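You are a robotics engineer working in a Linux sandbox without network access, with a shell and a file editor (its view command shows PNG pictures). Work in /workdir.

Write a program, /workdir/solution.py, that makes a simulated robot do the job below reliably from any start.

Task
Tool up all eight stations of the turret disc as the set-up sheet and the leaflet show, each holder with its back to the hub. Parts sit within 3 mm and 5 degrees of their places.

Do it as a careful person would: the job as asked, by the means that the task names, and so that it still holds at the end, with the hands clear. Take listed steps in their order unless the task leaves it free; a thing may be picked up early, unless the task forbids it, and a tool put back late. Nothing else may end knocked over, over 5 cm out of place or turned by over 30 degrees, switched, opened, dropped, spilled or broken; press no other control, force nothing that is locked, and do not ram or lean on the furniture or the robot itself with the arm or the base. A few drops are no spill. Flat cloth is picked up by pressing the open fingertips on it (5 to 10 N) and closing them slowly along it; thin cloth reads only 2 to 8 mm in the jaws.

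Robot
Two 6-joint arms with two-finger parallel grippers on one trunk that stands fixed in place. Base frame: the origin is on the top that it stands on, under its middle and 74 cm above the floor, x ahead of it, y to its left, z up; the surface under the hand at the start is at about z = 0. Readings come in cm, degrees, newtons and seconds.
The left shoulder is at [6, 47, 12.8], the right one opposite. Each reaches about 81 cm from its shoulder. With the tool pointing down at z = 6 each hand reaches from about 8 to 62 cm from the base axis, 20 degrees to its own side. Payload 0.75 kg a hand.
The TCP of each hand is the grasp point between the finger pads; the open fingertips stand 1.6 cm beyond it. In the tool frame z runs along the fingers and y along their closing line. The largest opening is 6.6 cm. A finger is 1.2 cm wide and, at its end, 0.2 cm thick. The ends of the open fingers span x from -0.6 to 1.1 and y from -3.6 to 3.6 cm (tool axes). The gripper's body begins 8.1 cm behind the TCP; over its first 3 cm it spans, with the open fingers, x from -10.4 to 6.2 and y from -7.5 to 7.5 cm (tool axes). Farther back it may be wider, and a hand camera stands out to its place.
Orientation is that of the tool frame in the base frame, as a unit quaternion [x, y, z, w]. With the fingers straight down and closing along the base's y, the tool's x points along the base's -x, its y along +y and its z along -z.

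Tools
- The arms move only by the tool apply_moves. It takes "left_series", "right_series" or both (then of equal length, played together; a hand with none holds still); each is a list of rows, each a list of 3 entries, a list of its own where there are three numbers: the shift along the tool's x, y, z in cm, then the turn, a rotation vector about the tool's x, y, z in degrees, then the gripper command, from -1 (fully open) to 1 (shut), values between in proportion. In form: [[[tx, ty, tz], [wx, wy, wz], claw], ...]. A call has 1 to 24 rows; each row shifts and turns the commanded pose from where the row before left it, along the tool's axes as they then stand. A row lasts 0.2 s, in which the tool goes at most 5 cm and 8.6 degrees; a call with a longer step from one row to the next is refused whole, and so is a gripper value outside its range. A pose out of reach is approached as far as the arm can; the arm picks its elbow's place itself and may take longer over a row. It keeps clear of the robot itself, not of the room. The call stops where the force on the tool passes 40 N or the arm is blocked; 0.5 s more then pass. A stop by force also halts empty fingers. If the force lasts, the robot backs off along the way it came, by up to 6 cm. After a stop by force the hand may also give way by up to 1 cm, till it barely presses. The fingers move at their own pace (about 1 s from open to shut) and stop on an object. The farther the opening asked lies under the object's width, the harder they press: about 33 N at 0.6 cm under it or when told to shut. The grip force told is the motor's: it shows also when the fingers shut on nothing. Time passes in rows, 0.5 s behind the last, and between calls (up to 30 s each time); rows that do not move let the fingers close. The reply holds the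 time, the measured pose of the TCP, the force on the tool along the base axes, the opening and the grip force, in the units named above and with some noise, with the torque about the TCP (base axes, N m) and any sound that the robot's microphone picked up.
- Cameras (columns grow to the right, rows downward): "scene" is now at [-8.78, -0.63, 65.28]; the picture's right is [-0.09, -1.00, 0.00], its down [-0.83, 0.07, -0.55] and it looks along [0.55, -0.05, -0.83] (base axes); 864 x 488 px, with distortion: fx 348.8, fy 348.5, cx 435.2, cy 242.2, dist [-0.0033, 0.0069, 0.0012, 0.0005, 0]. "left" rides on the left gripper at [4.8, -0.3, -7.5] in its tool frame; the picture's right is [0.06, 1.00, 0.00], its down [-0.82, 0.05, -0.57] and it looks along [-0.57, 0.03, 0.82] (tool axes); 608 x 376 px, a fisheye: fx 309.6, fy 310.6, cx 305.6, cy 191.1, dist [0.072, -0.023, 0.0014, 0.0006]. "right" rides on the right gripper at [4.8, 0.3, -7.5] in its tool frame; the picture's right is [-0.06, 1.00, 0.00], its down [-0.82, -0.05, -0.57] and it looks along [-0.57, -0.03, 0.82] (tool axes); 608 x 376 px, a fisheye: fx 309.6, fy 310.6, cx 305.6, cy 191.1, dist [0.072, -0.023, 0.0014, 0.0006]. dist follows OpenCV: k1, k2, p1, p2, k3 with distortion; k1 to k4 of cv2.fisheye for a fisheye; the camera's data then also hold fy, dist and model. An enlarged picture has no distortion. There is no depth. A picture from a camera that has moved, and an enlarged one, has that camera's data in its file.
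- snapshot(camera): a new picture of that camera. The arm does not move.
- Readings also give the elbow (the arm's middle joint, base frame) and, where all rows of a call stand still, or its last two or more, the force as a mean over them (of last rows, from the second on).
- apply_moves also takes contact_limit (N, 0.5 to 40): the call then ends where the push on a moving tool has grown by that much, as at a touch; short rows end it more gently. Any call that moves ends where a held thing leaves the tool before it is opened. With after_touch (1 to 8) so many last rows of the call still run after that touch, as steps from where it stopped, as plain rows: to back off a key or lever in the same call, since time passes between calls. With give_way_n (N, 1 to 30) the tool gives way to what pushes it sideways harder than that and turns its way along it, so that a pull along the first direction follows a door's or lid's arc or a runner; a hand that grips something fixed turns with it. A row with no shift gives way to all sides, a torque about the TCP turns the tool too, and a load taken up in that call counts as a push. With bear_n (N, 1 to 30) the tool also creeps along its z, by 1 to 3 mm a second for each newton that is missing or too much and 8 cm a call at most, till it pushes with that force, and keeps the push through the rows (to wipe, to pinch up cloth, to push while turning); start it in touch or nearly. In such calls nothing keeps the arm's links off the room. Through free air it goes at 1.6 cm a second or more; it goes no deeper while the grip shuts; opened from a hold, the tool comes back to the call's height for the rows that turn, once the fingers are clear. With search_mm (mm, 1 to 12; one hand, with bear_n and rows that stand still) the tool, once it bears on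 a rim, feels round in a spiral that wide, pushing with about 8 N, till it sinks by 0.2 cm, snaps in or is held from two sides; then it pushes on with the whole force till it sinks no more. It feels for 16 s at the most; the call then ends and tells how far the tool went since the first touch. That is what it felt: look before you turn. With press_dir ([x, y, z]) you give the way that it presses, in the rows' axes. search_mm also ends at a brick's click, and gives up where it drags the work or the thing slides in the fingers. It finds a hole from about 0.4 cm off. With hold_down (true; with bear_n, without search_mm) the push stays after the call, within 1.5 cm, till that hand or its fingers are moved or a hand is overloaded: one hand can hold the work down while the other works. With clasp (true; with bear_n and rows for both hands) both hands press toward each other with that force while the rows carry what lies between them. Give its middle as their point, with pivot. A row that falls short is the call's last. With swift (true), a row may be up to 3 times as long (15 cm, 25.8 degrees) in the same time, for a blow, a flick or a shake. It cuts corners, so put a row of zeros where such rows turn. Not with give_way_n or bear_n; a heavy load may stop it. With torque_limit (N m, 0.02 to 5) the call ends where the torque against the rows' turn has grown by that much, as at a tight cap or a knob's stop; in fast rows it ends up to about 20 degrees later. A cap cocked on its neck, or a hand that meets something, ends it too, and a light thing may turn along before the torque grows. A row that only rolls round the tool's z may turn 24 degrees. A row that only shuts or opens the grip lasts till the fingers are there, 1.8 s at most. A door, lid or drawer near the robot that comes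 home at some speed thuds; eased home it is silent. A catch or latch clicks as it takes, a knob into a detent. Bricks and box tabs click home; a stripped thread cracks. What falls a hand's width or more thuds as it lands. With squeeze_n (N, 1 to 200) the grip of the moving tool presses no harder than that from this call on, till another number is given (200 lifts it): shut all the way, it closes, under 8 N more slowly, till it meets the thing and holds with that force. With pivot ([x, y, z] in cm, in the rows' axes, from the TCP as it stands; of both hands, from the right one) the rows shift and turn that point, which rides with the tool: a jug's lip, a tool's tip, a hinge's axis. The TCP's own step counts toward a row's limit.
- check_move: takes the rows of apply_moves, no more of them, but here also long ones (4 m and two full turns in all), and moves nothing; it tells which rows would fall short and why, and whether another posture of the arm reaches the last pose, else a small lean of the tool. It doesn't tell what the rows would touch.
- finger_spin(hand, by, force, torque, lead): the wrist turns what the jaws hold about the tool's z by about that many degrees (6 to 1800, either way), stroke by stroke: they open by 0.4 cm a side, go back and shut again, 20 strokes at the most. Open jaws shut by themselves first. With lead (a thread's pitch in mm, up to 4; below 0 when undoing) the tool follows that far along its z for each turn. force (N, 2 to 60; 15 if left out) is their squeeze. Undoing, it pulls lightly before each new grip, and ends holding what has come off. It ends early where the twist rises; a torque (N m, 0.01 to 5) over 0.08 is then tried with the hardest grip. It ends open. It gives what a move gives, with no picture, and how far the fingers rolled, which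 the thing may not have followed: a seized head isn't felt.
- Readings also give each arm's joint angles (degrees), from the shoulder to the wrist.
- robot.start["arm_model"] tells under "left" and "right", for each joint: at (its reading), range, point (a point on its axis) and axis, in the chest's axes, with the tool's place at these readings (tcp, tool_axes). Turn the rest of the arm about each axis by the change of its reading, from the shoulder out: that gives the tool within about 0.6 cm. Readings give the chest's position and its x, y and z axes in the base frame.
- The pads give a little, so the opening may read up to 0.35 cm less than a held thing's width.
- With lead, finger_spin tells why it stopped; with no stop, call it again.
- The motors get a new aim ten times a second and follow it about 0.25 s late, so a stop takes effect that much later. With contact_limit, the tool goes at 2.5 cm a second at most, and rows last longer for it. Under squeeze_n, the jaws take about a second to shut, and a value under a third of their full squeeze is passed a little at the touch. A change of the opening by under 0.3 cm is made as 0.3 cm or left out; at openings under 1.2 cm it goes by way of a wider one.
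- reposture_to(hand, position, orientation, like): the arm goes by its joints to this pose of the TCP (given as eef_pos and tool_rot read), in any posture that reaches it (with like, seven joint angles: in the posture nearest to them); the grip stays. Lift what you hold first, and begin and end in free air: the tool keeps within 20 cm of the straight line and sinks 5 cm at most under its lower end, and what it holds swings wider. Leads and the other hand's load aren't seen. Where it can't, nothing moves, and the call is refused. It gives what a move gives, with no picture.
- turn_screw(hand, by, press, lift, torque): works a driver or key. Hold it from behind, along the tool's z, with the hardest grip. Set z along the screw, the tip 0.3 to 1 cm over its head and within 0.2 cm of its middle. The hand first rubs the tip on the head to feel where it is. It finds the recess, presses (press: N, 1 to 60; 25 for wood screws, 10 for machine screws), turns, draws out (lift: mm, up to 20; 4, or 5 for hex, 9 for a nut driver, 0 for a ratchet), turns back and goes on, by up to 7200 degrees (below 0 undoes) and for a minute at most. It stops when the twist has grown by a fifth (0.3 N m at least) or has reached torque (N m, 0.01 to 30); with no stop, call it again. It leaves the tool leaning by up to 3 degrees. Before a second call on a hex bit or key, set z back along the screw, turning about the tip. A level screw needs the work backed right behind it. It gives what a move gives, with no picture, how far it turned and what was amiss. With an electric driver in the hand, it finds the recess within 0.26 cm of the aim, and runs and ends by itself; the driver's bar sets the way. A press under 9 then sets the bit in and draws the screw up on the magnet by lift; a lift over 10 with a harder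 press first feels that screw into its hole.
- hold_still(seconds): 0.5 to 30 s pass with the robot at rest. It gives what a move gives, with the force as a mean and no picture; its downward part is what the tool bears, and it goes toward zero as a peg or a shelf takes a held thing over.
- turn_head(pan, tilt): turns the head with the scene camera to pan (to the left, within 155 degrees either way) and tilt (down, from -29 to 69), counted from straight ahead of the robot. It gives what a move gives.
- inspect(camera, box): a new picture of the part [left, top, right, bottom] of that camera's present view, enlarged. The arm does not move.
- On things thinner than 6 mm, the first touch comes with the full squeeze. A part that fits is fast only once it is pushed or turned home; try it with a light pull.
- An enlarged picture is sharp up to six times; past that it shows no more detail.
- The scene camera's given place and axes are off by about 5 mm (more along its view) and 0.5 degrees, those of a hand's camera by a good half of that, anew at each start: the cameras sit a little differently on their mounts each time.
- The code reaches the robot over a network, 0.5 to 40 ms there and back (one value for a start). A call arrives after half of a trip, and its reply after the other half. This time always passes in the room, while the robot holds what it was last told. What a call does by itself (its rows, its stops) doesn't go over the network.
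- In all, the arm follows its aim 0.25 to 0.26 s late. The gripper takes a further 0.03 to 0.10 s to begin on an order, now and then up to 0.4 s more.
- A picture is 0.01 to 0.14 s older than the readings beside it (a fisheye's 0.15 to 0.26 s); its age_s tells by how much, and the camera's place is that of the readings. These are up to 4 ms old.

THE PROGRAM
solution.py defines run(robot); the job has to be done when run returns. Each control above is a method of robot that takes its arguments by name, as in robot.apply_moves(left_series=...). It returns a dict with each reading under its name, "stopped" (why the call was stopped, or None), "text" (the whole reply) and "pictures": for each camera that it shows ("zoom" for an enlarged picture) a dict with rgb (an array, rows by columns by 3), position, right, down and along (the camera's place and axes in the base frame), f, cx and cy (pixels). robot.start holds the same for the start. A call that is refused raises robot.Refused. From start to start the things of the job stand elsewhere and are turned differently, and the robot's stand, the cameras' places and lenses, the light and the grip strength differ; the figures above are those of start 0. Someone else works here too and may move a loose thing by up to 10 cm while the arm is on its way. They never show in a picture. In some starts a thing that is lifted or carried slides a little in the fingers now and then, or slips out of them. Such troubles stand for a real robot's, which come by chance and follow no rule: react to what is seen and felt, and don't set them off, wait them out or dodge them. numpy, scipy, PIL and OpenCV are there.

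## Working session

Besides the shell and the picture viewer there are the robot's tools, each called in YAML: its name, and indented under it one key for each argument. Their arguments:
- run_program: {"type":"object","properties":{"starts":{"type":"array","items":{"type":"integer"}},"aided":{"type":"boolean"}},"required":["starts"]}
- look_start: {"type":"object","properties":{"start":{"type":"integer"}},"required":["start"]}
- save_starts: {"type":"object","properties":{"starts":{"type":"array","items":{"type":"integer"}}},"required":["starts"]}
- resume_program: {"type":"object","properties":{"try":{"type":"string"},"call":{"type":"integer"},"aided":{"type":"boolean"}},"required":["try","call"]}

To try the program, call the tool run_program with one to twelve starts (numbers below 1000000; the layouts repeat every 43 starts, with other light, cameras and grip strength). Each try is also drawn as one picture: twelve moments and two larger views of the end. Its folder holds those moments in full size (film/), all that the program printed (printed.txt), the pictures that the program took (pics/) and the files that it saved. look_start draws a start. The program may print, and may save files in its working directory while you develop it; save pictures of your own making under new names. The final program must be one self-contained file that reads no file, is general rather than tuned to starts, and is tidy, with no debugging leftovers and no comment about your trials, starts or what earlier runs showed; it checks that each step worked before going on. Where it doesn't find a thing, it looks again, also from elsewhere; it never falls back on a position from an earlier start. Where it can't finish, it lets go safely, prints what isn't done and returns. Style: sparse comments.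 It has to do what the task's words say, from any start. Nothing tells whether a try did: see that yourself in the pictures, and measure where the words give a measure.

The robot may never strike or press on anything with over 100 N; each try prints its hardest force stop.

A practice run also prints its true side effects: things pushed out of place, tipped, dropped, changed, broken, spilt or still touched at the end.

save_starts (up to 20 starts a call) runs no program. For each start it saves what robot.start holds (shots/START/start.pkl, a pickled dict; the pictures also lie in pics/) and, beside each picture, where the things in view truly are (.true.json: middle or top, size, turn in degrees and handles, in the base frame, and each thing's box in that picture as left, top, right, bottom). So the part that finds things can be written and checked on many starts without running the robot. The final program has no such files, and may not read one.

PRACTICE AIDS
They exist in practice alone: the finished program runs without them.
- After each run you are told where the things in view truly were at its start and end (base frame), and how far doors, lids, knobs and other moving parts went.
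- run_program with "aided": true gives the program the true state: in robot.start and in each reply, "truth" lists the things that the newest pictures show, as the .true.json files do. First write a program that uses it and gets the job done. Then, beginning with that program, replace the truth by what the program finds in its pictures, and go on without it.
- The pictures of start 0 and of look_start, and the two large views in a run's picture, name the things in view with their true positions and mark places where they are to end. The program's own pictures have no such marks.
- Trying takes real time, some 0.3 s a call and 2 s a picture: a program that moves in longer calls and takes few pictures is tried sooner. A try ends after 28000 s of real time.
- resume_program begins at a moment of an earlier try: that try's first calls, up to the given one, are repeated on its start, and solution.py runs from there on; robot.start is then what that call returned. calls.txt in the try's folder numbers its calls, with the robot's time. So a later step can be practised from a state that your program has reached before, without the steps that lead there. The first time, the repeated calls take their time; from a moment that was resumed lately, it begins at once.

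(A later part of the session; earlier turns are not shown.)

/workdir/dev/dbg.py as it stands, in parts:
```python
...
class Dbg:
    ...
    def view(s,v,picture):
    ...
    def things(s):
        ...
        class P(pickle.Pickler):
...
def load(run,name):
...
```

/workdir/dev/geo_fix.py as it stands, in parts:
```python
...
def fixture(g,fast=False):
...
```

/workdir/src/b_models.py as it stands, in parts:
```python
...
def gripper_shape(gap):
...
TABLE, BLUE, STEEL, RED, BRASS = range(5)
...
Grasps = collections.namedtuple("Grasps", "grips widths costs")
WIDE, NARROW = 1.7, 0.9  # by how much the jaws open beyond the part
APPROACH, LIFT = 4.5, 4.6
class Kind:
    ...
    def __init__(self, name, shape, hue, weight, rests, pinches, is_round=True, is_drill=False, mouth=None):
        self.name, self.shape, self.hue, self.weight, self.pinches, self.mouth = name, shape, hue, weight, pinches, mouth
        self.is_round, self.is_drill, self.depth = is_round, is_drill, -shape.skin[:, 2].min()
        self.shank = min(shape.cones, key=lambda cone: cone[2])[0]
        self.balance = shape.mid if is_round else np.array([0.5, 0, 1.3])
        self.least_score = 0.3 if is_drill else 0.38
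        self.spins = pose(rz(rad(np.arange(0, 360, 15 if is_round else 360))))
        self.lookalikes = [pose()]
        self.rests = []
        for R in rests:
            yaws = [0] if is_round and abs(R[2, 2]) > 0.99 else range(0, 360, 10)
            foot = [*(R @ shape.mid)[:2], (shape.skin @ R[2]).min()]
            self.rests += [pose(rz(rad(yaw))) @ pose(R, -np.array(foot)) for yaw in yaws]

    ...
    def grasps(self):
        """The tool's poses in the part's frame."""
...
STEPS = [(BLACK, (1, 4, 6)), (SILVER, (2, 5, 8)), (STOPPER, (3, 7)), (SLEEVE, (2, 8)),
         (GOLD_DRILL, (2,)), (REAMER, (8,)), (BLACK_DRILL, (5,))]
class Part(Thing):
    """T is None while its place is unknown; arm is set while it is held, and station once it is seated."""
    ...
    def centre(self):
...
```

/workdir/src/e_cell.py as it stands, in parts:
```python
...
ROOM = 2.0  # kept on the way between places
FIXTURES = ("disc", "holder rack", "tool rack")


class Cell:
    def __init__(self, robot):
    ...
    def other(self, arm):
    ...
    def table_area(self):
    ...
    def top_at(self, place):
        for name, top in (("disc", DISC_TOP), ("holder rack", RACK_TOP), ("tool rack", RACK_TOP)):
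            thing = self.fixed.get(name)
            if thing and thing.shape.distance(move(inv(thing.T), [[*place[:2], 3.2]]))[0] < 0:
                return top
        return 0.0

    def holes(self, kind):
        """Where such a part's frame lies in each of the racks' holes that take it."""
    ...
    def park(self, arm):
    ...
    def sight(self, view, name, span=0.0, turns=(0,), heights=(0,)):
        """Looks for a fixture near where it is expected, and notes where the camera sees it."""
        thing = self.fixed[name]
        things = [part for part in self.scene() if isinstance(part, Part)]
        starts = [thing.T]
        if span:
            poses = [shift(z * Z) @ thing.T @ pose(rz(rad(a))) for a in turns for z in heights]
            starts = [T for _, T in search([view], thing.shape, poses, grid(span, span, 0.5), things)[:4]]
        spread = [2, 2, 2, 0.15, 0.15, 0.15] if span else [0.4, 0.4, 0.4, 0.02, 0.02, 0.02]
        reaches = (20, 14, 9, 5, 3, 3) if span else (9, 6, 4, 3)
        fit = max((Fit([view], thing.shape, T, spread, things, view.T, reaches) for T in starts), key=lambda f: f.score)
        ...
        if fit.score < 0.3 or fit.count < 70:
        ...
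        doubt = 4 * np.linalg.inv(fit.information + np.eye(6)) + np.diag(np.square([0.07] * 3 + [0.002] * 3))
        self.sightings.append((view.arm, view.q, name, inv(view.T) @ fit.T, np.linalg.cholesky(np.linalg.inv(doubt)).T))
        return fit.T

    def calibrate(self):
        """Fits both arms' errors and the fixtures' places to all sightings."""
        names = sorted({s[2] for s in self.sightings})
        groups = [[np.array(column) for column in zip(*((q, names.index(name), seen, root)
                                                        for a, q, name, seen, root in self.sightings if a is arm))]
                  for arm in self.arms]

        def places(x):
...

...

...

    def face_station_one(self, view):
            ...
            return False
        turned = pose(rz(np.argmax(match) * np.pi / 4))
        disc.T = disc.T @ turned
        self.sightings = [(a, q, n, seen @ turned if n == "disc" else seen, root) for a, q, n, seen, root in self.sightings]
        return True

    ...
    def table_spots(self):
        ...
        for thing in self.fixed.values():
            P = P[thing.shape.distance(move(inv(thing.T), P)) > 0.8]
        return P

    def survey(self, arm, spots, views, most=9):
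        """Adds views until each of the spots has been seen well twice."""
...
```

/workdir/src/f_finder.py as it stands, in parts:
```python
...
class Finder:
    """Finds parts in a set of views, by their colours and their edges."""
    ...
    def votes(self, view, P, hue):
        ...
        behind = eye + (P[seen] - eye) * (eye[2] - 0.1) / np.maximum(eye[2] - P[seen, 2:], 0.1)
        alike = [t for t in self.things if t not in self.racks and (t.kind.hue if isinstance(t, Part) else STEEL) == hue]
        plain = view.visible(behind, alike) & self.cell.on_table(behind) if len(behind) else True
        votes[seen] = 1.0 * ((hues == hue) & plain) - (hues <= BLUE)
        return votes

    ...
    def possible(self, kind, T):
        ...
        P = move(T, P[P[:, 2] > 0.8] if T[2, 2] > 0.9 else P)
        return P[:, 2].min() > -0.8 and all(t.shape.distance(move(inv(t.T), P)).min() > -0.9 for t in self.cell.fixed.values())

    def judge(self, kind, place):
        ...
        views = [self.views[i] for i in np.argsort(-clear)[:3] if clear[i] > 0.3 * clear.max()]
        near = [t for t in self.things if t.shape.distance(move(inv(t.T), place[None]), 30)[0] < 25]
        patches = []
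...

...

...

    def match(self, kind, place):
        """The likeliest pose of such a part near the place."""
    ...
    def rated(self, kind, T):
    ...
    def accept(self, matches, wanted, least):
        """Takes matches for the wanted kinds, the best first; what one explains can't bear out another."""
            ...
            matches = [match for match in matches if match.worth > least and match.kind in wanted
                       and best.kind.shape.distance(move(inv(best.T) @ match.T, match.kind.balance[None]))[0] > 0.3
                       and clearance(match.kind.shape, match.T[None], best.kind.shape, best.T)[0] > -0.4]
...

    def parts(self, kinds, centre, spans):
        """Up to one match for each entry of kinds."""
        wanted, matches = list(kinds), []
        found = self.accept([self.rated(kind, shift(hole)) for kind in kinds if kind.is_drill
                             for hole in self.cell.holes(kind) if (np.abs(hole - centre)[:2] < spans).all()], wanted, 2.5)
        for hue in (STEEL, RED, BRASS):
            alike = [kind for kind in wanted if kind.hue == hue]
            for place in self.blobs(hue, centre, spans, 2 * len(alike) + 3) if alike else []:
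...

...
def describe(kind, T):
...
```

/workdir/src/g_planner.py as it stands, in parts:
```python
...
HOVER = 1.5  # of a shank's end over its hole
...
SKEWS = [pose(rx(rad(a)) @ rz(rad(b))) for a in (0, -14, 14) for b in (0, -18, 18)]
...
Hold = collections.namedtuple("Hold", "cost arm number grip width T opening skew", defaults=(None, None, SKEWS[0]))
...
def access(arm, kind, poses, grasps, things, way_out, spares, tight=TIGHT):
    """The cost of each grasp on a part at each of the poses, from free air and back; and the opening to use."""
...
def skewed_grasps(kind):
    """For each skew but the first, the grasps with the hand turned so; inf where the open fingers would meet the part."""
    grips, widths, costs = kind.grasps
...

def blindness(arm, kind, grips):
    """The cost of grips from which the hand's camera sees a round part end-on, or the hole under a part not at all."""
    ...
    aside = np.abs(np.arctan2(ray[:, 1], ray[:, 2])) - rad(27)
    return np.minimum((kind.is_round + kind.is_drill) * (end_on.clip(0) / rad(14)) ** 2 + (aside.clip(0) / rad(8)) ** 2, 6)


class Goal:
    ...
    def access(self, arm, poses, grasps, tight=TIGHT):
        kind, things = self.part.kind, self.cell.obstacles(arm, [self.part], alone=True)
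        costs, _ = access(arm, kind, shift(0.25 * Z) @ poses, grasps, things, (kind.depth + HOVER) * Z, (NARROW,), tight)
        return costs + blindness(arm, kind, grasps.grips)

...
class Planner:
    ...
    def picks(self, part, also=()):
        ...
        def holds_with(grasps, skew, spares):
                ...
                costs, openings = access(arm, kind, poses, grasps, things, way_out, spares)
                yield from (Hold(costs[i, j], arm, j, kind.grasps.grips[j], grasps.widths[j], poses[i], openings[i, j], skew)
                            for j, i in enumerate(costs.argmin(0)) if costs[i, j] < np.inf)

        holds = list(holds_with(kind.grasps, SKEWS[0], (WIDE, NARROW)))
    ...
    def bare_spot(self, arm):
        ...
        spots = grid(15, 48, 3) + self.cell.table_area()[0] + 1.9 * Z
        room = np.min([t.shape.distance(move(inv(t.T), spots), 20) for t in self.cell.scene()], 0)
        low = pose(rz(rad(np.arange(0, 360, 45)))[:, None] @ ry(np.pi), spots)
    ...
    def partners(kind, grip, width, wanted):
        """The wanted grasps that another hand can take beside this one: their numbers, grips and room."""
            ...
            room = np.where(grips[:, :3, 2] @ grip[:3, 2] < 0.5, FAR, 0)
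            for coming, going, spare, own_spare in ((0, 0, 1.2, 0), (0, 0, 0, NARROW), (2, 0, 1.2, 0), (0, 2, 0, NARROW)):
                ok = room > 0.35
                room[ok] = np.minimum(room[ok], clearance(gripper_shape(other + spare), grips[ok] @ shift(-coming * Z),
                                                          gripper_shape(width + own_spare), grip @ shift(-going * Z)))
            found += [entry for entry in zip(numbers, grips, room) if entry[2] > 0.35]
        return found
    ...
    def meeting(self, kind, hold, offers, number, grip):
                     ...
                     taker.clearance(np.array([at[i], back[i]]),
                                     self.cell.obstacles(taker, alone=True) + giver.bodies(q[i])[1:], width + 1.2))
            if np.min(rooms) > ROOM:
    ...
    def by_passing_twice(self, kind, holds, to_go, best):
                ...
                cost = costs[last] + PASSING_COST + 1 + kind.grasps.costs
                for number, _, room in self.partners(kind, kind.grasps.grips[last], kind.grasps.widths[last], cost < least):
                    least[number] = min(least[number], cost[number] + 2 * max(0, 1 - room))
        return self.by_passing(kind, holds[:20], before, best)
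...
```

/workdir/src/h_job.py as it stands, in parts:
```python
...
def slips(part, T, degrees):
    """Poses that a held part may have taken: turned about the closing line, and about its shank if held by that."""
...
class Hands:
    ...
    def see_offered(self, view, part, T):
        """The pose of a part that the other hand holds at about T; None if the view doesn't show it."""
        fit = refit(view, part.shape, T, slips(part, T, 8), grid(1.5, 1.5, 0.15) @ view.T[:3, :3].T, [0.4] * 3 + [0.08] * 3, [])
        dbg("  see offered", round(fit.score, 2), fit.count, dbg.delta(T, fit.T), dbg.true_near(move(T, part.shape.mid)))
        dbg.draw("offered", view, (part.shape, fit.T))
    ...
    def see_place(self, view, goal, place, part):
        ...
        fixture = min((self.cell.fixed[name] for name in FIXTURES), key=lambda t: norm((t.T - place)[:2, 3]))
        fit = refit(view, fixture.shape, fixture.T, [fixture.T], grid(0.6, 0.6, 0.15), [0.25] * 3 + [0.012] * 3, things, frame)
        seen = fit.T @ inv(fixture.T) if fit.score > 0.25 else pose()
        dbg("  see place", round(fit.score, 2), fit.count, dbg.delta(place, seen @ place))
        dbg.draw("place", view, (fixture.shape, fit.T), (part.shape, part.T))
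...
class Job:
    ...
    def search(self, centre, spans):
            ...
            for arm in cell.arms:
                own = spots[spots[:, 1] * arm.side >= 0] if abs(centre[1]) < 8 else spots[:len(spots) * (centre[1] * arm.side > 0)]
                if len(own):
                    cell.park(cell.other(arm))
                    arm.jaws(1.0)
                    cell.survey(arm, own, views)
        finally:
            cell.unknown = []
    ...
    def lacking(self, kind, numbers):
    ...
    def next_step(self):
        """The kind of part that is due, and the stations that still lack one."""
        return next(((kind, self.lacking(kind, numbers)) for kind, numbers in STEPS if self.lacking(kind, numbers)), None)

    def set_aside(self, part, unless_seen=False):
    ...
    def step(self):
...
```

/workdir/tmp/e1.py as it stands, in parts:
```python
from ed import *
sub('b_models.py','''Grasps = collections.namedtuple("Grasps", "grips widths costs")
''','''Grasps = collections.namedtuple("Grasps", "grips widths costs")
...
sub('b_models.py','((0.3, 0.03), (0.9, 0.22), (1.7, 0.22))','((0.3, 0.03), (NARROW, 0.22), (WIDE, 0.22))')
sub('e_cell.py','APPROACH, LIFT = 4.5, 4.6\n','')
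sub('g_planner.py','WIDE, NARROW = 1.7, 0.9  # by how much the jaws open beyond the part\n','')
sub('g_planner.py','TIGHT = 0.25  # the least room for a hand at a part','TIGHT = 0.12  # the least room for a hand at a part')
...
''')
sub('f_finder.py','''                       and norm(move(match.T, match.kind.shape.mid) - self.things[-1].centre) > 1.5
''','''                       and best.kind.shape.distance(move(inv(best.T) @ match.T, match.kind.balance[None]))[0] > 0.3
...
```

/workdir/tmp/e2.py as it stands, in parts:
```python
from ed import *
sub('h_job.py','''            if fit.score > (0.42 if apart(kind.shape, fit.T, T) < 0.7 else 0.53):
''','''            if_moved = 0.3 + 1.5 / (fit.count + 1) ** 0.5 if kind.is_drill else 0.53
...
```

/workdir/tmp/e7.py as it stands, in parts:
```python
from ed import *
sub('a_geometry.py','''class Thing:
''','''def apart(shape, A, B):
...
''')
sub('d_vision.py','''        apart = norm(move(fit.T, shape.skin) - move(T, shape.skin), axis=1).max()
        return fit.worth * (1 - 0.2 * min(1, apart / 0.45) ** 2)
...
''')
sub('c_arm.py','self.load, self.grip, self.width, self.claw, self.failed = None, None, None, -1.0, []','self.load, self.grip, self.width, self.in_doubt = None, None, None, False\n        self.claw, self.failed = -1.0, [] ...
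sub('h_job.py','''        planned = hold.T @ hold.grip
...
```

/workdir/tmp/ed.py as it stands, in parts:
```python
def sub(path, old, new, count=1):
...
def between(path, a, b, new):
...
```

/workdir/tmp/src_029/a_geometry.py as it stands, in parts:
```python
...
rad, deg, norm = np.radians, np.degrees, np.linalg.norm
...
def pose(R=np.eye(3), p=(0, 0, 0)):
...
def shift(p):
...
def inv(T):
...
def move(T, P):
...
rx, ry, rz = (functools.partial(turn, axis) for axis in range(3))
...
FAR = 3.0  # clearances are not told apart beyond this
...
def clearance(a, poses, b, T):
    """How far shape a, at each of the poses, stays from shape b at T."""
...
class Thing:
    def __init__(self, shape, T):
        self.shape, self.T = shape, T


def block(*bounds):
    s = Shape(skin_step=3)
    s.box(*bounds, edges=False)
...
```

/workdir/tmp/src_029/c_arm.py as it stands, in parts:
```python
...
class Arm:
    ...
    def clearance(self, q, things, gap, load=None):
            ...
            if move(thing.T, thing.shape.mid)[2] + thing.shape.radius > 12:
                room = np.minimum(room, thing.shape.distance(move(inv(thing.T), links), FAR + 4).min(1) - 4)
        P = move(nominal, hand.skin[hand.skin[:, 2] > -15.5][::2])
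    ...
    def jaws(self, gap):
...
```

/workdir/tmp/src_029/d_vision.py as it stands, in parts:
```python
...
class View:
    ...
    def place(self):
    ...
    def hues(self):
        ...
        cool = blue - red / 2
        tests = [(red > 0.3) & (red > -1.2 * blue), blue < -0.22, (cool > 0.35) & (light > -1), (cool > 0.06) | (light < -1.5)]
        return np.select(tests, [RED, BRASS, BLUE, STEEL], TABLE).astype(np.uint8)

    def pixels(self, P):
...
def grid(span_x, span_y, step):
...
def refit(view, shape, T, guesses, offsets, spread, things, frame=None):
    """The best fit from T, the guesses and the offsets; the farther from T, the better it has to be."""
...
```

```bash
cd /workdir/tmp; cat > e3.py <<'EOF'
from ed import *
sub('b_models.py','''        self.name, self.shape, self.hue, self.weight, self.pinches, self.mouth = name, shape, hue, weight, pinches, mouth
''','''        self.name, self.shape, self.hue, self.weight = name, shape, hue, weight
        self.pinches, self.mouth = pinches, mouth
''')
sub('d_vision.py','''        tests = [(red > 0.3) & (red > -1.2 * blue), blue < -0.22, (cool > 0.35) & (light > -1), (cool > 0.06) | (light < -1.5)]
        return np.select(tests, [RED, BRASS, BLUE, STEEL], TABLE).astype(np.uint8)
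''','''        tests = {RED: (red > 0.3) & (red > -1.2 * blue), BRASS: blue < -0.22,
                 BLUE: (cool > 0.35) & (light > -1), STEEL: (cool > 0.06) | (light < -1.5)}
        return np.select(list(tests.values()), list(tests), TABLE).astype(np.uint8)
''')
sub('e_cell.py','''        turned = pose(rz(np.argmax(match) * np.pi / 4))
        disc.T = disc.T @ turned
        self.sightings = [(a, q, n, seen @ turned if n == "disc" else seen, root) for a, q, n, seen, root in self.sightings]
''','''        spin = pose(rz(np.argmax(match) * np.pi / 4))
        disc.T = disc.T @ spin
        self.sightings = [s._replace(seen=s.seen @ spin) if s.name == "disc" else s for s in self.sightings]
''')
sub('e_cell.py','''FIXTURES = ("disc", "holder rack", "tool rack")
''','''FIXTURES = ("disc", "holder rack", "tool rack")
# A fixture's pose as seen from an arm's camera, with the root of that measurement's weight.
Sighting = collections.namedtuple("Sighting", "arm q name seen root")
''')
sub('e_cell.py','''        self.sightings.append((view.arm, view.q, name, inv(view.T) @ fit.T, np.linalg.cholesky(np.linalg.inv(doubt)).T))
''','''        root = np.linalg.cholesky(np.linalg.inv(doubt)).T
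        self.sightings.append(Sighting(view.arm, view.q, name, inv(view.T) @ fit.T, root))
''')
sub('e_cell.py','''        names = sorted({s[2] for s in self.sightings})
        groups = [[np.array(column) for column in zip(*((q, names.index(name), seen, root)
                                                        for a, q, name, seen, root in self.sightings if a is arm))]
                  for arm in self.arms]
''','''        names = sorted({s.name for s in self.sightings})
        rows = [[(s.q, names.index(s.name), s.seen, s.root) for s in self.sightings if s.arm is arm]
                for arm in self.arms]
        groups = [[np.array(column) for column in zip(*own)] for own in rows]
''')
sub('f_finder.py','''        alike = [t for t in self.things if t not in self.racks and (t.kind.hue if isinstance(t, Part) else STEEL) == hue]
''','''        alike = [t for t in self.things
                 if t not in self.racks and hue == (t.kind.hue if isinstance(t, Part) else STEEL)]
''')
sub('f_finder.py','''        return P[:, 2].min() > -0.8 and all(t.shape.distance(move(inv(t.T), P)).min() > -0.9 for t in self.cell.fixed.values())
''','''        return P[:, 2].min() > -0.8 and all(t.distance(P).min() > -0.9 for t in self.cell.fixed.values())
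''')
sub('a_geometry.py','''        self.shape, self.T = shape, T
''','''        self.shape, self.T = shape, T

    def distance(self, P, far=FAR):
        return self.shape.distance(move(inv(self.T), P), far)
''')
sub('f_finder.py','t.shape.distance(move(inv(t.T), place[None]), 30)[0]','t.distance([place], 30)[0]')
sub('f_finder.py','''and best.kind.shape.distance(move(inv(best.T) @ match.T, match.kind.balance[None]))[0] > 0.3''','''and self.things[-1].distance(move(match.T, [match.kind.balance]))[0] > 0.3''')
sub('c_arm.py','thing.shape.distance(move(inv(thing.T), links), FAR + 4)','thing.distance(links, FAR + 4)')
sub('e_cell.py','thing.shape.distance(move(inv(thing.T), [[*place[:2], 3.2]]))[0]','thing.distance([[*place[:2], 3.2]])[0]')
sub('e_cell.py','''                thing = self.fixed[name]
                P[thing.shape.distance(move(inv(thing.T), P * [1, 1, 0] + 3.2 * Z)) < 0, 2] = top + 2
''','''                P[self.fixed[name].distance(P * [1, 1, 0] + 3.2 * Z) < 0, 2] = top + 2
''')
sub('e_cell.py','thing.shape.distance(move(inv(thing.T), P)) > 0.8','thing.distance(P) > 0.8')
sub('g_planner.py','t.shape.distance(move(inv(t.T), spots), 20)','t.distance(spots, 20)')
sub('f_finder.py','''        wanted, matches = list(kinds), []
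        found = self.accept([self.rated(kind, shift(hole)) for kind in kinds if kind.is_drill
                             for hole in self.cell.holes(kind) if (np.abs(hole - centre)[:2] < spans).all()], wanted, 2.5)
''','''        wanted, matches = list(kinds), []
        racked = [self.rated(kind, shift(hole)) for kind in kinds if kind.is_drill
                  for hole in self.cell.holes(kind) if (np.abs(hole - centre)[:2] < spans).all()]
        found = self.accept(racked, wanted, 2.5)
''')
between('g_planner.py','    """For each skew but the first','def blindness','''    """The grasps with the hand turned by each skew but the first; inf where the open fingers would meet the part."""
    grips, widths, costs = kind.grasps
    found = []
    for skew in SKEWS[1:]:
        room = np.zeros(len(grips))
        for width in set(widths):
            alike = widths == width
            room[alike] = clearance(gripper_shape(width + WIDE), grips[alike] @ skew, kind.shape, pose())
        found.append(Grasps(grips @ skew, widths, np.where(room > 0.2, costs + 2.5, np.inf)))
    return found


''')
sub('g_planner.py','''    return np.minimum((kind.is_round + kind.is_drill) * (end_on.clip(0) / rad(14)) ** 2 + (aside.clip(0) / rad(8)) ** 2, 6)
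''','''    cost = (kind.is_round + kind.is_drill) * (end_on.clip(0) / rad(14)) ** 2 + (aside.clip(0) / rad(8)) ** 2
    return cost.clip(0, 6)
''')
sub('g_planner.py','''        costs, _ = access(arm, kind, shift(0.25 * Z) @ poses, grasps, things, (kind.depth + HOVER) * Z, (NARROW,), tight)
''','''        way_out = (kind.depth + HOVER) * Z
        costs, _ = access(arm, kind, shift(0.25 * Z) @ poses, grasps, things, way_out, (NARROW,), tight)
''')
sub('g_planner.py','''                yield from (Hold(costs[i, j], arm, j, kind.grasps.grips[j], grasps.widths[j], poses[i], openings[i, j], skew)
                            for j, i in enumerate(costs.argmin(0)) if costs[i, j] < np.inf)
''','''                for j, (i, grip, width) in enumerate(zip(costs.argmin(0), kind.grasps.grips, grasps.widths)):
                    if costs[i, j] < np.inf:
                        yield Hold(costs[i, j], arm, j, grip, width, poses[i], openings[i, j], skew)
''')
sub('g_planner.py','''            for coming, going, spare, own_spare in ((0, 0, 1.2, 0), (0, 0, 0, NARROW), (2, 0, 1.2, 0), (0, 2, 0, NARROW)):
                ok = room > 0.35
                room[ok] = np.minimum(room[ok], clearance(gripper_shape(other + spare), grips[ok] @ shift(-coming * Z),
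                                                          gripper_shape(width + own_spare), grip @ shift(-going * Z)))
''','''            for back in (0, 2):
                for coming, going, gap, own_gap in ((back, 0, other + MEDIUM, width), (0, back, other, width + NARROW)):
                    ok = room > 0.35
                    room[ok] = np.minimum(room[ok], clearance(gripper_shape(gap), grips[ok] @ shift(-coming * Z),
                                                              gripper_shape(own_gap), grip @ shift(-going * Z)))
''')
sub('g_planner.py','width + 1.2','width + MEDIUM',2)
sub('b_models.py','WIDE, NARROW = 1.7, 0.9','WIDE, MEDIUM, NARROW = 1.7, 1.2, 0.9')
sub('g_planner.py','''                for number, _, room in self.partners(kind, kind.grasps.grips[last], kind.grasps.widths[last], cost < least):
''','''                grip, width = kind.grasps.grips[last], kind.grasps.widths[last]
                for number, _, room in self.partners(kind, grip, width, cost < least):
''')
sub('h_job.py','''        fit = refit(view, part.shape, T, slips(part, T, 8), grid(1.5, 1.5, 0.15) @ view.T[:3, :3].T, [0.4] * 3 + [0.08] * 3, [])
''','''        offsets = grid(1.5, 1.5, 0.15) @ view.T[:3, :3].T
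        fit = refit(view, part.shape, T, slips(part, T, 8), offsets, [0.4] * 3 + [0.08] * 3, [])
''')
sub('h_job.py','''        fit = refit(view, fixture.shape, fixture.T, [fixture.T], grid(0.6, 0.6, 0.15), [0.25] * 3 + [0.012] * 3, things, frame)
''','''        fit = refit(view, fixture.shape, fixture.T, [fixture.T], grid(0.6, 0.6, 0.15), [0.25] * 3 + [0.012] * 3,
                    things, frame)
''')
sub('h_job.py','''                own = spots[spots[:, 1] * arm.side >= 0] if abs(centre[1]) < 8 else spots[:len(spots) * (centre[1] * arm.side > 0)]
                if len(own):
                    cell.park(cell.other(arm))
                    arm.jaws(1.0)
                    cell.survey(arm, own, views)
''','''                own = spots[:, 1] * arm.side >= 0
                if own.sum() > len(spots) / 4:
                    cell.park(cell.other(arm))
                    arm.jaws(1.0)
                    cell.survey(arm, spots[own] if own.mean() < 0.75 else spots, views)
''')
sub('h_job.py','''        return next(((kind, self.lacking(kind, numbers)) for kind, numbers in STEPS if self.lacking(kind, numbers)), None)
''','''        steps = [(kind, self.lacking(kind, numbers)) for kind, numbers in STEPS]
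        return next((step for step in steps if step[1]), None)
''')
EOF
python3 e3.py; cd ..; grep -n '.\{121,\}' src/*.py | grep -v 'dbg[.(]' | cut -c1-190; python3 build.py; cd dev; OPENBLAS_NUM_THREADS=1 python3 t_plan.py 0; cat > t_f.py <<'EOF'
from data import *
import dbg as D
run=sys.argv[1]
cell,views=D.load('../runs/'+run,'setup')
cell.parts=[Part(k) for k,n in STEPS for _ in n]
for m in Finder(cell,views).parts([p.kind for p in cell.parts],*cell.table_area()): print(m.kind.name,round(m.worth),describe(m.kind,m.T))
EOF
OPENBLAS_NUM_THREADS=1 python3 t_f.py 030_start19
```

```text
0 [32. -5.] 41s 6:3 1:6 4:7(l3.0>r1.2) | 8:1 5:6 2:8 | 3:2 7:5(r1.6>l3.0) | 2:2 8:3 | 2:1 | 8:1 | 5:0 |
black drill 22 at [ 32.8 -30.2   5.6], leaning 1, turned 0
reamer 10 at [ 32.7 -24.1   6.2], leaning 0, turned 0
gold drill 7 at [ 25.7 -24.2   4.3], leaning 0, turned -0
silver holder 48 at [44.6 34.5  3.3], leaning 0, turned 158
black holder 44 at [30.3 33.   3.7], leaning 1, turned -90
black holder 43 at [13.5 13.8  1.8], leaning 90, turned 78
silver holder 42 at [30.2 44.1  3.9], leaning 0, turned -90
black holder 34 at [47.4 41.7  3.8], leaning 90, turned -169
silver holder 32 at [ 6.  33.1  3.4], leaning 0, turned 1
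red stopper 25 at [ 17.5 -13.9   2.3], leaning 0, turned -0
brass sleeve 24 at [ 8.5 -0.2  1.9], leaning 1, turned 1
brass sleeve 19 at [ 43.3 -22.8   1.8], leaning 1, turned -0
red stopper 13 at [ 21.2 -29.9   2.3], leaning 0, turned -0
```

run_program:
  starts: [59,53,63,69,45,49]
  aided: true

```text
start 59: the program ran to its end; ended at 1186 s after 959 calls; force stops 0; side effects: none; picture: runs/031_start59/film.png
truly, at the start (base frame, cm): black turning holder middle [21.8, 22.0, 3.4], turned 14.0 degrees; black turning holder middle [27.7, 58.3, 1.8], turned -165.0 degrees; black turning holder middle [42.3, 25.3, 1.8], turned -143.0 degrees; silver boring holder middle [3.4, 28.0, 3.3], turned -108.0 degrees; silver boring holder middle [30.0, 44.1, 3.9], turned -90.0 degrees; silver boring holder middle [46.8, 36.6, 3.3], turned 55.0 degrees; red station stopper middle [40.4, -35.7, 2.4], turned 154.0 degrees; red station stopper middle [39.6, -23.9, 2.4], turned -96.0 degrees; brass sleeve middle [13.0, -7.7, 1.9], turned -176.0 degrees; brass sleeve middle [40.8, -12.3, 1.9], turned 9.0 degrees; gold spot drill middle [25.5, -24.0, 4.3], turned -90.0 degrees; long reamer middle [32.5, -24.0, 6.2], turned -90.0 degrees; thick black drill middle [32.5, -30.0, 5.7], turned -90.0 degrees; set-up sheet middle [58.9, -12.3, 13.3], turned -87.0 degrees; leaflet middle [62.1, 33.0, 13.3], turned -90.0 degrees
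truly, at the end (base frame, cm): black turning holder middle [20.6, 10.0, 7.0], turned -180.0 degrees; black turning holder middle [40.0, 18.0, 7.0], turned 45.0 degrees; black turning holder middle [40.0, 2.0, 7.0], turned -45.0 degrees; silver boring holder middle [41.8, 10.0, 7.3], turned 0.0 degrees; silver boring holder middle [25.1, 16.9, 7.3], turned 135.0 degrees; silver boring holder middle [25.1, 3.1, 7.3], turned -135.0 degrees; red station stopper middle [32.0, 19.4, 6.4], turned 103.0 degrees; red station stopper middle [32.0, 0.6, 6.4], turned 11.0 degrees; brass sleeve middle [25.1, 16.9, 9.9], turned 177.0 degrees; brass sleeve middle [25.2, 3.2, 9.9], turned 113.0 degrees; gold spot drill middle [25.2, 3.2, 11.5], turned 0.0 degrees; long reamer middle [25.1, 16.9, 13.4], turned 61.0 degrees; thick black drill middle [41.7, 10.0, 12.9], turned -94.0 degrees; set-up sheet middle [58.9, -12.3, 13.3], turned -87.0 degrees; leaflet middle [62.1, 33.0, 13.3], turned -90.0 degrees
All eight stations are tooled up.

start 53: the program ran to its end; ended at 1102 s after 866 calls; force stops 0; side effects: none; picture: runs/031_start53/film.png
truly, at the start (base frame, cm): black turning holder middle [19.4, 28.8, 1.8], turned -140.0 degrees; black turning holder middle [35.0, 23.0, 3.6], turned -90.0 degrees; black turning holder middle [51.7, 29.0, 1.8], turned 104.0 degrees; silver boring holder middle [17.8, 36.4, 2.2], turned 48.0 degrees; silver boring holder middle [35.0, 34.1, 3.9], turned -90.0 degrees; silver boring holder middle [50.7, 13.9, 3.3], turned 68.0 degrees; red station stopper middle [21.0, -15.2, 2.4], turned 61.0 degrees; red station stopper middle [19.6, -9.2, 2.4], turned -154.0 degrees; brass sleeve middle [18.3,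 6.5, 1.9], turned 100.0 degrees; brass sleeve middle [23.2, -37.5, 1.9], turned -78.0 degrees; gold spot drill middle [30.5, -34.0, 4.3], turned -90.0 degrees; long reamer middle [37.5, -34.0, 6.2], turned -90.0 degrees; thick black drill middle [37.5, -40.0, 5.7], turned -90.0 degrees; set-up sheet middle [64.4, -22.9, 13.3], turned -91.0 degrees; leaflet middle [66.6, 23.3, 13.3], turned -90.0 degrees
truly, at the end (base frame, cm): black turning holder middle [45.1, -8.0, 7.0], turned -45.0 degrees; black turning holder middle [45.0, 8.1, 7.0], turned 45.0 degrees; black turning holder middle [25.6, 0.0, 7.0], turned 180.0 degrees; silver boring holder middle [30.1, -6.9, 7.3], turned -135.0 degrees; silver boring holder middle [46.8, 0.0, 7.3], turned 0.0 degrees; silver boring holder middle [30.1, 7.0, 7.3], turned 135.0 degrees; red station stopper middle [37.0, -9.4, 6.4], turned 107.0 degrees; red station stopper middle [37.0, 9.4, 6.4], turned 21.0 degrees; brass sleeve middle [30.1, 6.9, 9.9], turned 10.0 degrees; brass sleeve middle [30.2, -6.8, 9.9], turned 89.0 degrees; gold spot drill middle [30.2, -6.8, 11.5], turned 106.0 degrees; long reamer middle [30.2, 6.9, 13.4], turned 72.0 degrees; thick black drill middle [46.7, 0.0, 12.9], turned 80.0 degrees
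All eight stations are tooled up.

start 63: the program crashed; ended at 2 s after 2 calls; force stops 0; side effects: none; picture: runs/031_start63/film.png
truly, at the start (base frame, cm): black turning holder middle [19.2, 36.3, 1.8], turned -141.0 degrees; black turning holder middle [35.0, 33.0, 3.6], turned -90.0 degrees; black turning holder middle [49.6, 52.7, 1.8], turned 120.0 degrees; silver boring holder middle [28.0, 44.1, 3.9], turned -90.0 degrees; silver boring holder middle [35.0, 44.1, 3.9], turned -90.0 degrees; silver boring holder middle [49.9, 34.7, 3.3], turned -11.0 degrees; red station stopper middle [27.3, -4.1, 2.4], turned 19.0 degrees; red station stopper middle [22.5, -13.3, 2.4], turned 170.0 degrees; brass sleeve middle [21.4, -7.0, 1.9], turned 53.0 degrees; brass sleeve middle [16.1, -23.8, 1.9], turned 117.0 degrees; gold spot drill middle [30.5, -24.0, 4.3], turned -90.0 degrees; long reamer middle [37.5, -24.0, 6.2], turned -90.0 degrees; thick black drill middle [37.5, -30.0, 5.7], turned -90.0 degrees; set-up sheet middle [60.9, -14.5, 13.3], turned -92.0 degrees; leaflet middle [64.9, 34.0, 13.3], turned -93.0 degrees
truly, at the end (base frame, cm): black turning holder middle [19.2, 36.3, 1.8], turned -141.0 degrees; black turning holder middle [35.0, 33.0, 3.6], turned -90.0 degrees; silver boring holder middle [28.0, 44.1, 3.9], turned -90.0 degrees; silver boring holder middle [35.0, 44.1, 3.9], turned -90.0 degrees; silver boring holder middle [49.9, 34.7, 3.3], turned -11.0 degrees; red station stopper middle [27.3, -4.1, 2.4], turned 19.0 degrees; red station stopper middle [22.5, -13.3, 2.4], turned 170.0 degrees; brass sleeve middle [21.4, -7.0, 1.9], turned 53.0 degrees; brass sleeve middle [16.1, -23.8, 1.9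], turned 117.0 degrees; gold spot drill middle [30.5, -24.0, 4.3], turned -90.0 degrees; long reamer middle [37.5, -24.0, 6.2], turned -90.0 degrees; thick black drill middle [37.5, -30.0, 5.7], turned -90.0 degrees; set-up sheet middle [60.9, -14.5, 13.3], turned -92.0 degrees; leaflet middle [64.9, 34.0, 13.3], turned -93.0 degrees
  r = _umath_linalg.det(a, signature=signature)
Traceback (most recent call last):
  File "solution.py", line 7, in run
    try: (exp1 if os.getcwd().split('start')[-1] in [] else sol).run(robot)
         ~~~~~~~~~~~~~~~~~~~~~~~~~~~~~~~~~~~~~~~~~~~~~~~~~~~~~~~~~~~^^^^^^^
  File "/workdir/dev/sol.py", line 2182, in run
    Job(robot).run()
    ~~~~~~~~~~~~~~^^
  File "/workdir/dev/sol.py", line 2169, in run
    going = self.attempt(self.set_up, 3)
  File "/workdir/dev/sol.py", line 2140, in attempt
    action()
    ~~~~~~^^
  File "/workdir/dev/sol.py", line 2149, in set_up
    self.find(self.cell.set_up(), *self.cell.table_area())
              ~~~~~~~~~~~~~~~~^^
  File "/workdir/dev/sol.py", line 1336, in set_up
    arm.sync()
    ~~~~~~~~^^
  File "/workdir/dev/sol.py", line 770, in sync
    orientation=Rotation.from_matrix(T[:3, :3]).as_quat().tolist()))
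                ~~~~~~~~~~~~~~~~~~~~^^^^^^^^^^^
  File "scipy/spatial/transform/_rotation.pyx", line 1159, in scipy.spatial.transform._rotation.Rotation.from_matrix
numpy.linalg.LinAlgError: SVD did not converge

start 69: the program ran to its end; ended at 1136 s after 918 calls; force stops 0; side effects: none; picture: runs/031_start69/film.png
truly, at the start (base frame, cm): black turning holder middle [13.3, 22.6, 1.8], turned 133.0 degrees; black turning holder middle [35.0, 33.0, 3.6], turned -90.0 degrees; black turning holder middle [50.1, 42.6, 1.8], turned 0.0 degrees; silver boring holder middle [14.7, 32.4, 3.3], turned 180.0 degrees; silver boring holder middle [35.0, 44.1, 3.9], turned -90.0 degrees; silver boring holder middle [42.0, 44.1, 3.9], turned -90.0 degrees; red station stopper middle [25.2, 20.1, 2.4], turned 137.0 degrees; red station stopper middle [46.4, -13.2, 2.4], turned 67.0 degrees; brass sleeve middle [46.2, -24.7, 1.9], turned 12.0 degrees; brass sleeve middle [41.7, -36.5, 1.9], turned 175.0 degrees; gold spot drill middle [30.5, -24.0, 4.3], turned -90.0 degrees; long reamer middle [37.5, -24.0, 6.2], turned -90.0 degrees; thick black drill middle [37.5, -30.0, 5.7], turned -90.0 degrees; set-up sheet middle [60.7, -14.7, 13.3], turned -91.0 degrees; leaflet middle [67.0, 30.4, 13.3], turned -89.0 degrees
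truly, at the end (base frame, cm): black turning holder middle [45.1, 18.1, 7.0], turned 46.0 degrees; black turning holder middle [25.6, 10.0, 7.0], turned 180.0 degrees; black turning holder middle [45.1, 1.9, 7.0], turned -45.0 degrees; silver boring holder middle [30.0, 16.9, 7.3], turned 136.0 degrees; silver boring holder middle [46.8, 10.0, 7.3], turned 0.0 degrees; silver boring holder middle [30.0, 3.1, 7.3], turned -134.0 degrees; red station stopper middle [37.0, 19.4, 6.4], turned -88.0 degrees; red station stopper middle [37.0, 0.6, 6.4], turned 67.0 degrees; brass sleeve middle [30.1, 3.2, 9.9], turned 151.0 degrees; brass sleeve middle [30.1, 16.8, 9.9], turned 168.0 degrees; gold spot drill middle [30.1, 3.1, 11.5], turned -118.0 degrees; long reamer middle [30.1, 16.8, 13.4], turned -23.0 degrees; thick black drill middle [46.7, 10.0, 12.9], turned -134.0 degrees
All eight stations are tooled up.

start 45: the program ran to its end; ended at 998 s after 796 calls; force stops 0; side effects: none; picture: runs/031_start45/film.png
truly, at the start (base frame, cm): black turning holder middle [6.1, 11.0, 1.8], turned -122.0 degrees; black turning holder middle [30.0, 28.0, 3.6], turned -90.0 degrees; black turning holder middle [30.1, 53.5, 1.3], turned 142.0 degrees; silver boring holder middle [4.1, 19.1, 3.3], turned 32.0 degrees; silver boring holder middle [30.0, 39.1, 3.9], turned -90.0 degrees; silver boring holder middle [37.0, 39.1, 3.9], turned -90.0 degrees; red station stopper middle [19.6, -14.0, 1.5], turned 83.0 degrees; red station stopper middle [40.2, -10.1, 2.4], turned 55.0 degrees; brass sleeve middle [14.5, 1.1, 1.9], turned -122.0 degrees; brass sleeve middle [43.9, -26.4, 1.9], turned -174.0 degrees; gold spot drill middle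 [25.5, -29.0, 4.3], turned -90.0 degrees; long reamer middle [32.5, -29.0, 6.2], turned -90.0 degrees; thick black drill middle [32.5, -35.0, 5.7], turned -90.0 degrees; set-up sheet middle [58.3, -16.8, 13.3], turned -90.0 degrees; leaflet middle [55.1, 38.5, 13.3], turned -87.0 degrees
truly, at the end (base frame, cm): black turning holder middle [20.6, 5.0, 7.0], turned 179.0 degrees; black turning holder middle [40.1, 13.1, 7.0], turned 45.0 degrees; black turning holder middle [40.1, -3.1, 7.0], turned -45.0 degrees; silver boring holder middle [25.1, 11.9, 7.3], turned 135.0 degrees; silver boring holder middle [25.1, -2.0, 7.3], turned -134.0 degrees; silver boring holder middle [41.8, 5.0, 7.3], turned 0.0 degrees; red station stopper middle [32.0, 14.4, 6.4], turned -36.0 degrees; red station stopper middle [32.0, -4.4, 6.4], turned 56.0 degrees; brass sleeve middle [25.2, 11.9, 9.9], turned -91.0 degrees; brass sleeve middle [25.1, -1.8, 9.9], turned -23.0 degrees; gold spot drill middle [25.2, -1.8, 11.5], turned 16.0 degrees; long reamer middle [25.2, 11.9, 13.4], turned 105.0 degrees; thick black drill middle [41.7, 5.0, 12.9], turned -89.0 degrees; leaflet middle [55.1, 38.5, 13.3], turned -87.0 degrees
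All eight stations are tooled up.

start 49: the program ran to its end; ended at 1160 s after 878 calls; force stops 0; side effects: none; picture: runs/031_start49/film.png
truly, at the start (base frame, cm): black turning holder middle [20.3, 30.2, 1.8], turned 39.0 degrees; black turning holder middle [35.0, 13.0, 3.6], turned -90.0 degrees; black turning holder middle [52.6, 9.8, 3.8], turned 163.0 degrees; silver boring holder middle [15.8, 25.6, 3.3], turned 158.0 degrees; silver boring holder middle [35.0, 24.1, 3.9], turned -90.0 degrees; silver boring holder middle [49.9, 22.4, 3.3], turned 170.0 degrees; red station stopper middle [25.3, -46.5, 2.4], turned -43.0 degrees; red station stopper middle [49.4, -22.3, 2.4], turned 102.0 degrees; brass sleeve middle [20.1, -19.9, 1.9], turned -85.0 degrees; brass sleeve middle [48.7, -37.4, 1.9], turned 54.0 degrees; gold spot drill middle [30.5, -44.0, 4.3], turned -90.0 degrees; long reamer middle [37.5, -44.0, 6.2], turned -90.0 degrees; thick black drill middle [37.5, -50.0, 5.7], turned -90.0 degrees; set-up sheet middle [65.6, -32.0, 13.3], turned -87.0 degrees; leaflet middle [65.3, 19.7, 13.3], turned -90.0 degrees
truly, at the end (base frame, cm): black turning holder middle [25.6, -10.0, 7.0], turned -180.0 degrees; black turning holder middle [45.0, -18.0, 7.0], turned -45.0 degrees; black turning holder middle [45.1, -2.0, 7.0], turned 44.0 degrees; silver boring holder middle [30.1, -16.9, 7.3], turned -135.0 degrees; silver boring holder middle [30.1, -3.1, 7.3], turned 135.0 degrees; silver boring holder middle [46.8, -10.0, 7.3], turned 0.0 degrees; red station stopper middle [37.0, -0.6, 6.4], turned 47.0 degrees; red station stopper middle [37.0, -19.4, 6.4], turned 56.0 degrees; brass sleeve middle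 [30.2, -3.2, 9.9], turned 93.0 degrees; brass sleeve middle [30.1, -16.9, 9.9], turned 97.0 degrees; gold spot drill middle [30.1, -16.8, 11.5], turned 150.0 degrees; long reamer middle [30.2, -3.2, 13.4], turned -15.0 degrees; thick black drill middle [46.7, -10.0, 12.9], turned -135.0 degrees
All eight stations are tooled up.
```

```bash
cd /workdir; tmp/sm 031
```

```text
== 031_start45 All eight stations are tooled up.
[787 c615 p111] push (0, 0) 2.47
[812 c638 p113] push (0, 0) 0.36
[998 c796 p137] end: wall 1133 cpu 116 MB 478
== 031_start49 All eight stations are tooled up.
[1160 c878 p148] end: wall 1388 cpu 202 MB 473
== 031_start53 All eight stations are tooled up.
[993 c777 p129] NOTE apply_moves stopped in row 10 (right hand): the held thing left the tool; the commanded pose is now the measured one
[993 c777 p129] TROUBLE the right arm stopped: stopped in row 10 (right hand): the held thing left the tool; the commanded pose is now the measured on
[1102 c866 p143] end: wall 1267 cpu 136 MB 495
== 031_start59 All eight stations are tooled up.
[295 c208 p48] TROUBLE the BLK is not where it was
[896 c711 p122] NOTE apply_moves stopped in row 2 (left hand): the held thing left the tool; the commanded pose is now the measured one
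[896 c711 p122] TROUBLE the left arm stopped: stopped in row 2 (left hand): the held thing left the tool; the commanded pose is now the measured one
[1117 c910 p155] no way right True [74. 29. 71. 0. 34. -4.] [-9. -5. 150. 75. 62. 39.]
[1117 c910 p155] TROUBLE the right arm finds no way
[1186 c959 p162] no way right True [46. 33. 75. 64. 40. 94.] [-10. -38. 105. 0. 75. 0.]
[1186 c959 p162] no way right True [46. 33. 75. 64. 40. 94.] [10. -38. 105. 0. 75. 0.]
[1186 c959 p162] no way right True [46. 33. 75. 64. 40. 94.] [-30. -38. 105. 0. 75. 0.]
[1186 c959 p162] end: wall 1337 cpu 127 MB 489
== 031_start63 numpy.linalg.LinAlgError: SVD did not converge
[2 c2 p0] end: wall 1 cpu 0 MB 100
== 031_start69 All eight stations are tooled up.
[853 c694 p120] push (0, 0) 2.34
[885 c721 p123] TROUBLE the gold drill had to be laid down
[980 c802 p137] no way right True [-10. -38. 105. 0. 75. -1.] [55. 30. 83. -29. 98. 138.]
[980 c802 p137] TROUBLE the right arm finds no way
[982 c804 p137] no way right True [-10. -38. 105. 0. 75. -0.] [58. 23. 94. -34. 88. 132.]
[982 c804 p137] TROUBLE the right arm finds no way
[988 c806 p137] no way right True [-11. -38. 105. 0. 75. -1.] [61. 16. 105. -40. 78. 126.]
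[988 c806 p137] TROUBLE the right arm finds no way
[995 c808 p137] no way right True [-11. -38. 105. 1. 75. -1.] [62. 9. 116. -46. 67. 121.]
[995 c808 p137] TROUBLE the right arm finds no way
[1059 c862 p144] no way right True [71. 32. 65. -9. 39. 22.] [1. 32. 90. 44. 103. 42.]
[1059 c862 p144] TROUBLE the right arm finds no way
[1136 c918 p151] end: wall 1292 cpu 137 MB 468
```

```bash
cd /workdir; cat runs/031_start63/calls.txt | cut -c1-600 | head; cat runs/031_start63/log.txt | head; ls runs/031_start63; echo; tmp/lg 031_start69 '.' 170 | awk -F'[][ ]' '{t=$2+0; if((t>835&&t<890)) print}'
```

```text
1 0.8 s reposture_to
2 2.1 s apply_moves
[   2 c2 p0] end: wall 1 cpu 0 MB 100
calls.txt
film
film.png
log.txt
pics
printed.txt
rec.pkl
sol_used.py
solution.py

[836 c684 p120] glide 0.3 [0.06 -0.02 -0.15] [0.18 -0.06 -0.3]
[837 c685 p120] glide 0 [-0.07 0.01 0.08] [-0.05 0.03 0.26]
[838 c686 p120] slide 0 1 [-0.06 -0.08 3.79] [0.17 0.07 0.04] [1.9 3. 3.7]
[840 c687 p120] slide 0 1 [0. 0.03 3.47] [0.56 -0.11 0.06] [-0.5 -0.1 7.6]
[841 c688 p120] slide 0 1 [0.08 0.18 3.52] [1.16 -0.57 -0.09] [-0.6 -2.2 8.3]
[843 c689 p120] slide 4 5 [-0.1 -0.12 2.99] [-0.39 0.04 -0.15] [-4.6 -10.6 0.3]
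[844 c690 p120] slide 0 1 [0.03 0.11 2.9] [0.61 -0.47 -0.17] [-0.8 2.6 8.6]
[846 c691 p120] slide 4 5 [-0.04 -0.03 2.83] [0.48 -0.25 -0.18] [-3.3 -7. 4.1]
[848 c692 p120] slide 8 5 [-0.04 0.02 2.8] [0.17 -0.34 0.11] [2. 6.5 7.8]
[850 c693 p120] slide 12 5 [-0.06 -0.04 2.67] [-0.07 -0.21 0.21] [-0.5 2.6 15.6]
[853 c694 p120] slide 16 5 [-0.23 -0.31 2.54] [-0.05 -0.17 0.09] [3.3 9.6 14.]
[853 c694 p120] push (0, 0) 2.34
[854 c695 p120] slide 0 1 [-0.16 -0.16 -1.93] [-0.62 0.16 -0.04] [-5.5 -9.9 -5.5]
[856 c696 p120] slide 0 1 [-0.05 -0.06 -1.36] [-0.29 0.23 -0.03] [0.3 0.9 -5.1]
[857 c697 p120] slide 0 1 [0.03 0.04 -0.74] [-0.22 0.23 0.08] [0.3 1.6 -5.7]
[858 c698 p120] slide 0 1 [0.02 -0.04 -0.13] [-0.27 0.03 0.12] [0. 1.8 -6.]
[859 c699 p120] slide 0 1 [-0.01 -0.02 0.06] [-0.03 0.05 0.15] [0.7 3.9 -3.6]
[860 c701 p121] see held 0.48 65 d[-0.51 0.05 0.79][-0.5 0. -0.1] 0.5 true gold [29.6, 2.0, 18.1] y2.0 t11
[860 c701 p121] see held 0.47 81 d[-0.21 0.11 0.65][0.6 18.2 0.7] 17.8 true gold [29.6, 2.0, 18.1] y2.0 t11
[860 c701 p121] PLAN gold drill 2 at [29.8 2.9 16.8], ln 18, yaw -31 cost 1.9 right
[863 c704 p122] see held 0.39 77 d[-0.15 -0.05 0.42][0.5 -0.1 -0.2] 0.7 true gold [30.2, 1.1, 18.1] y30.0 t28
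[863 c704 p122] see held 0.41 71 d[0.4 -0.03 -0.38][0.4 15.5 -0.3] 15.9 true gold [30.2, 1.1, 18.1] y30.0 t28
[867 c707 p123] see held 0.37 64 d[-1.3 -0.13 0.72][-0.8 -0.1 0.1] 49.0 true gold [16.4, -26.7, 7.6] y76.0 t20
[867 c707 p123] see held 0.45 68 d[-0.17 -0.02 -0.3][0.3 -22.8 -0.2] 26.4 true gold [16.4, -26.7, 7.6] y76.0 t20
[885 c721 p123] TROUBLE the gold drill had to be laid down
```

save_starts:
  starts: [63]

```text
shots/63: start.pkl, pics/000_scene.true.json, pics/000_right.true.json, pics/000_left.true.json
```

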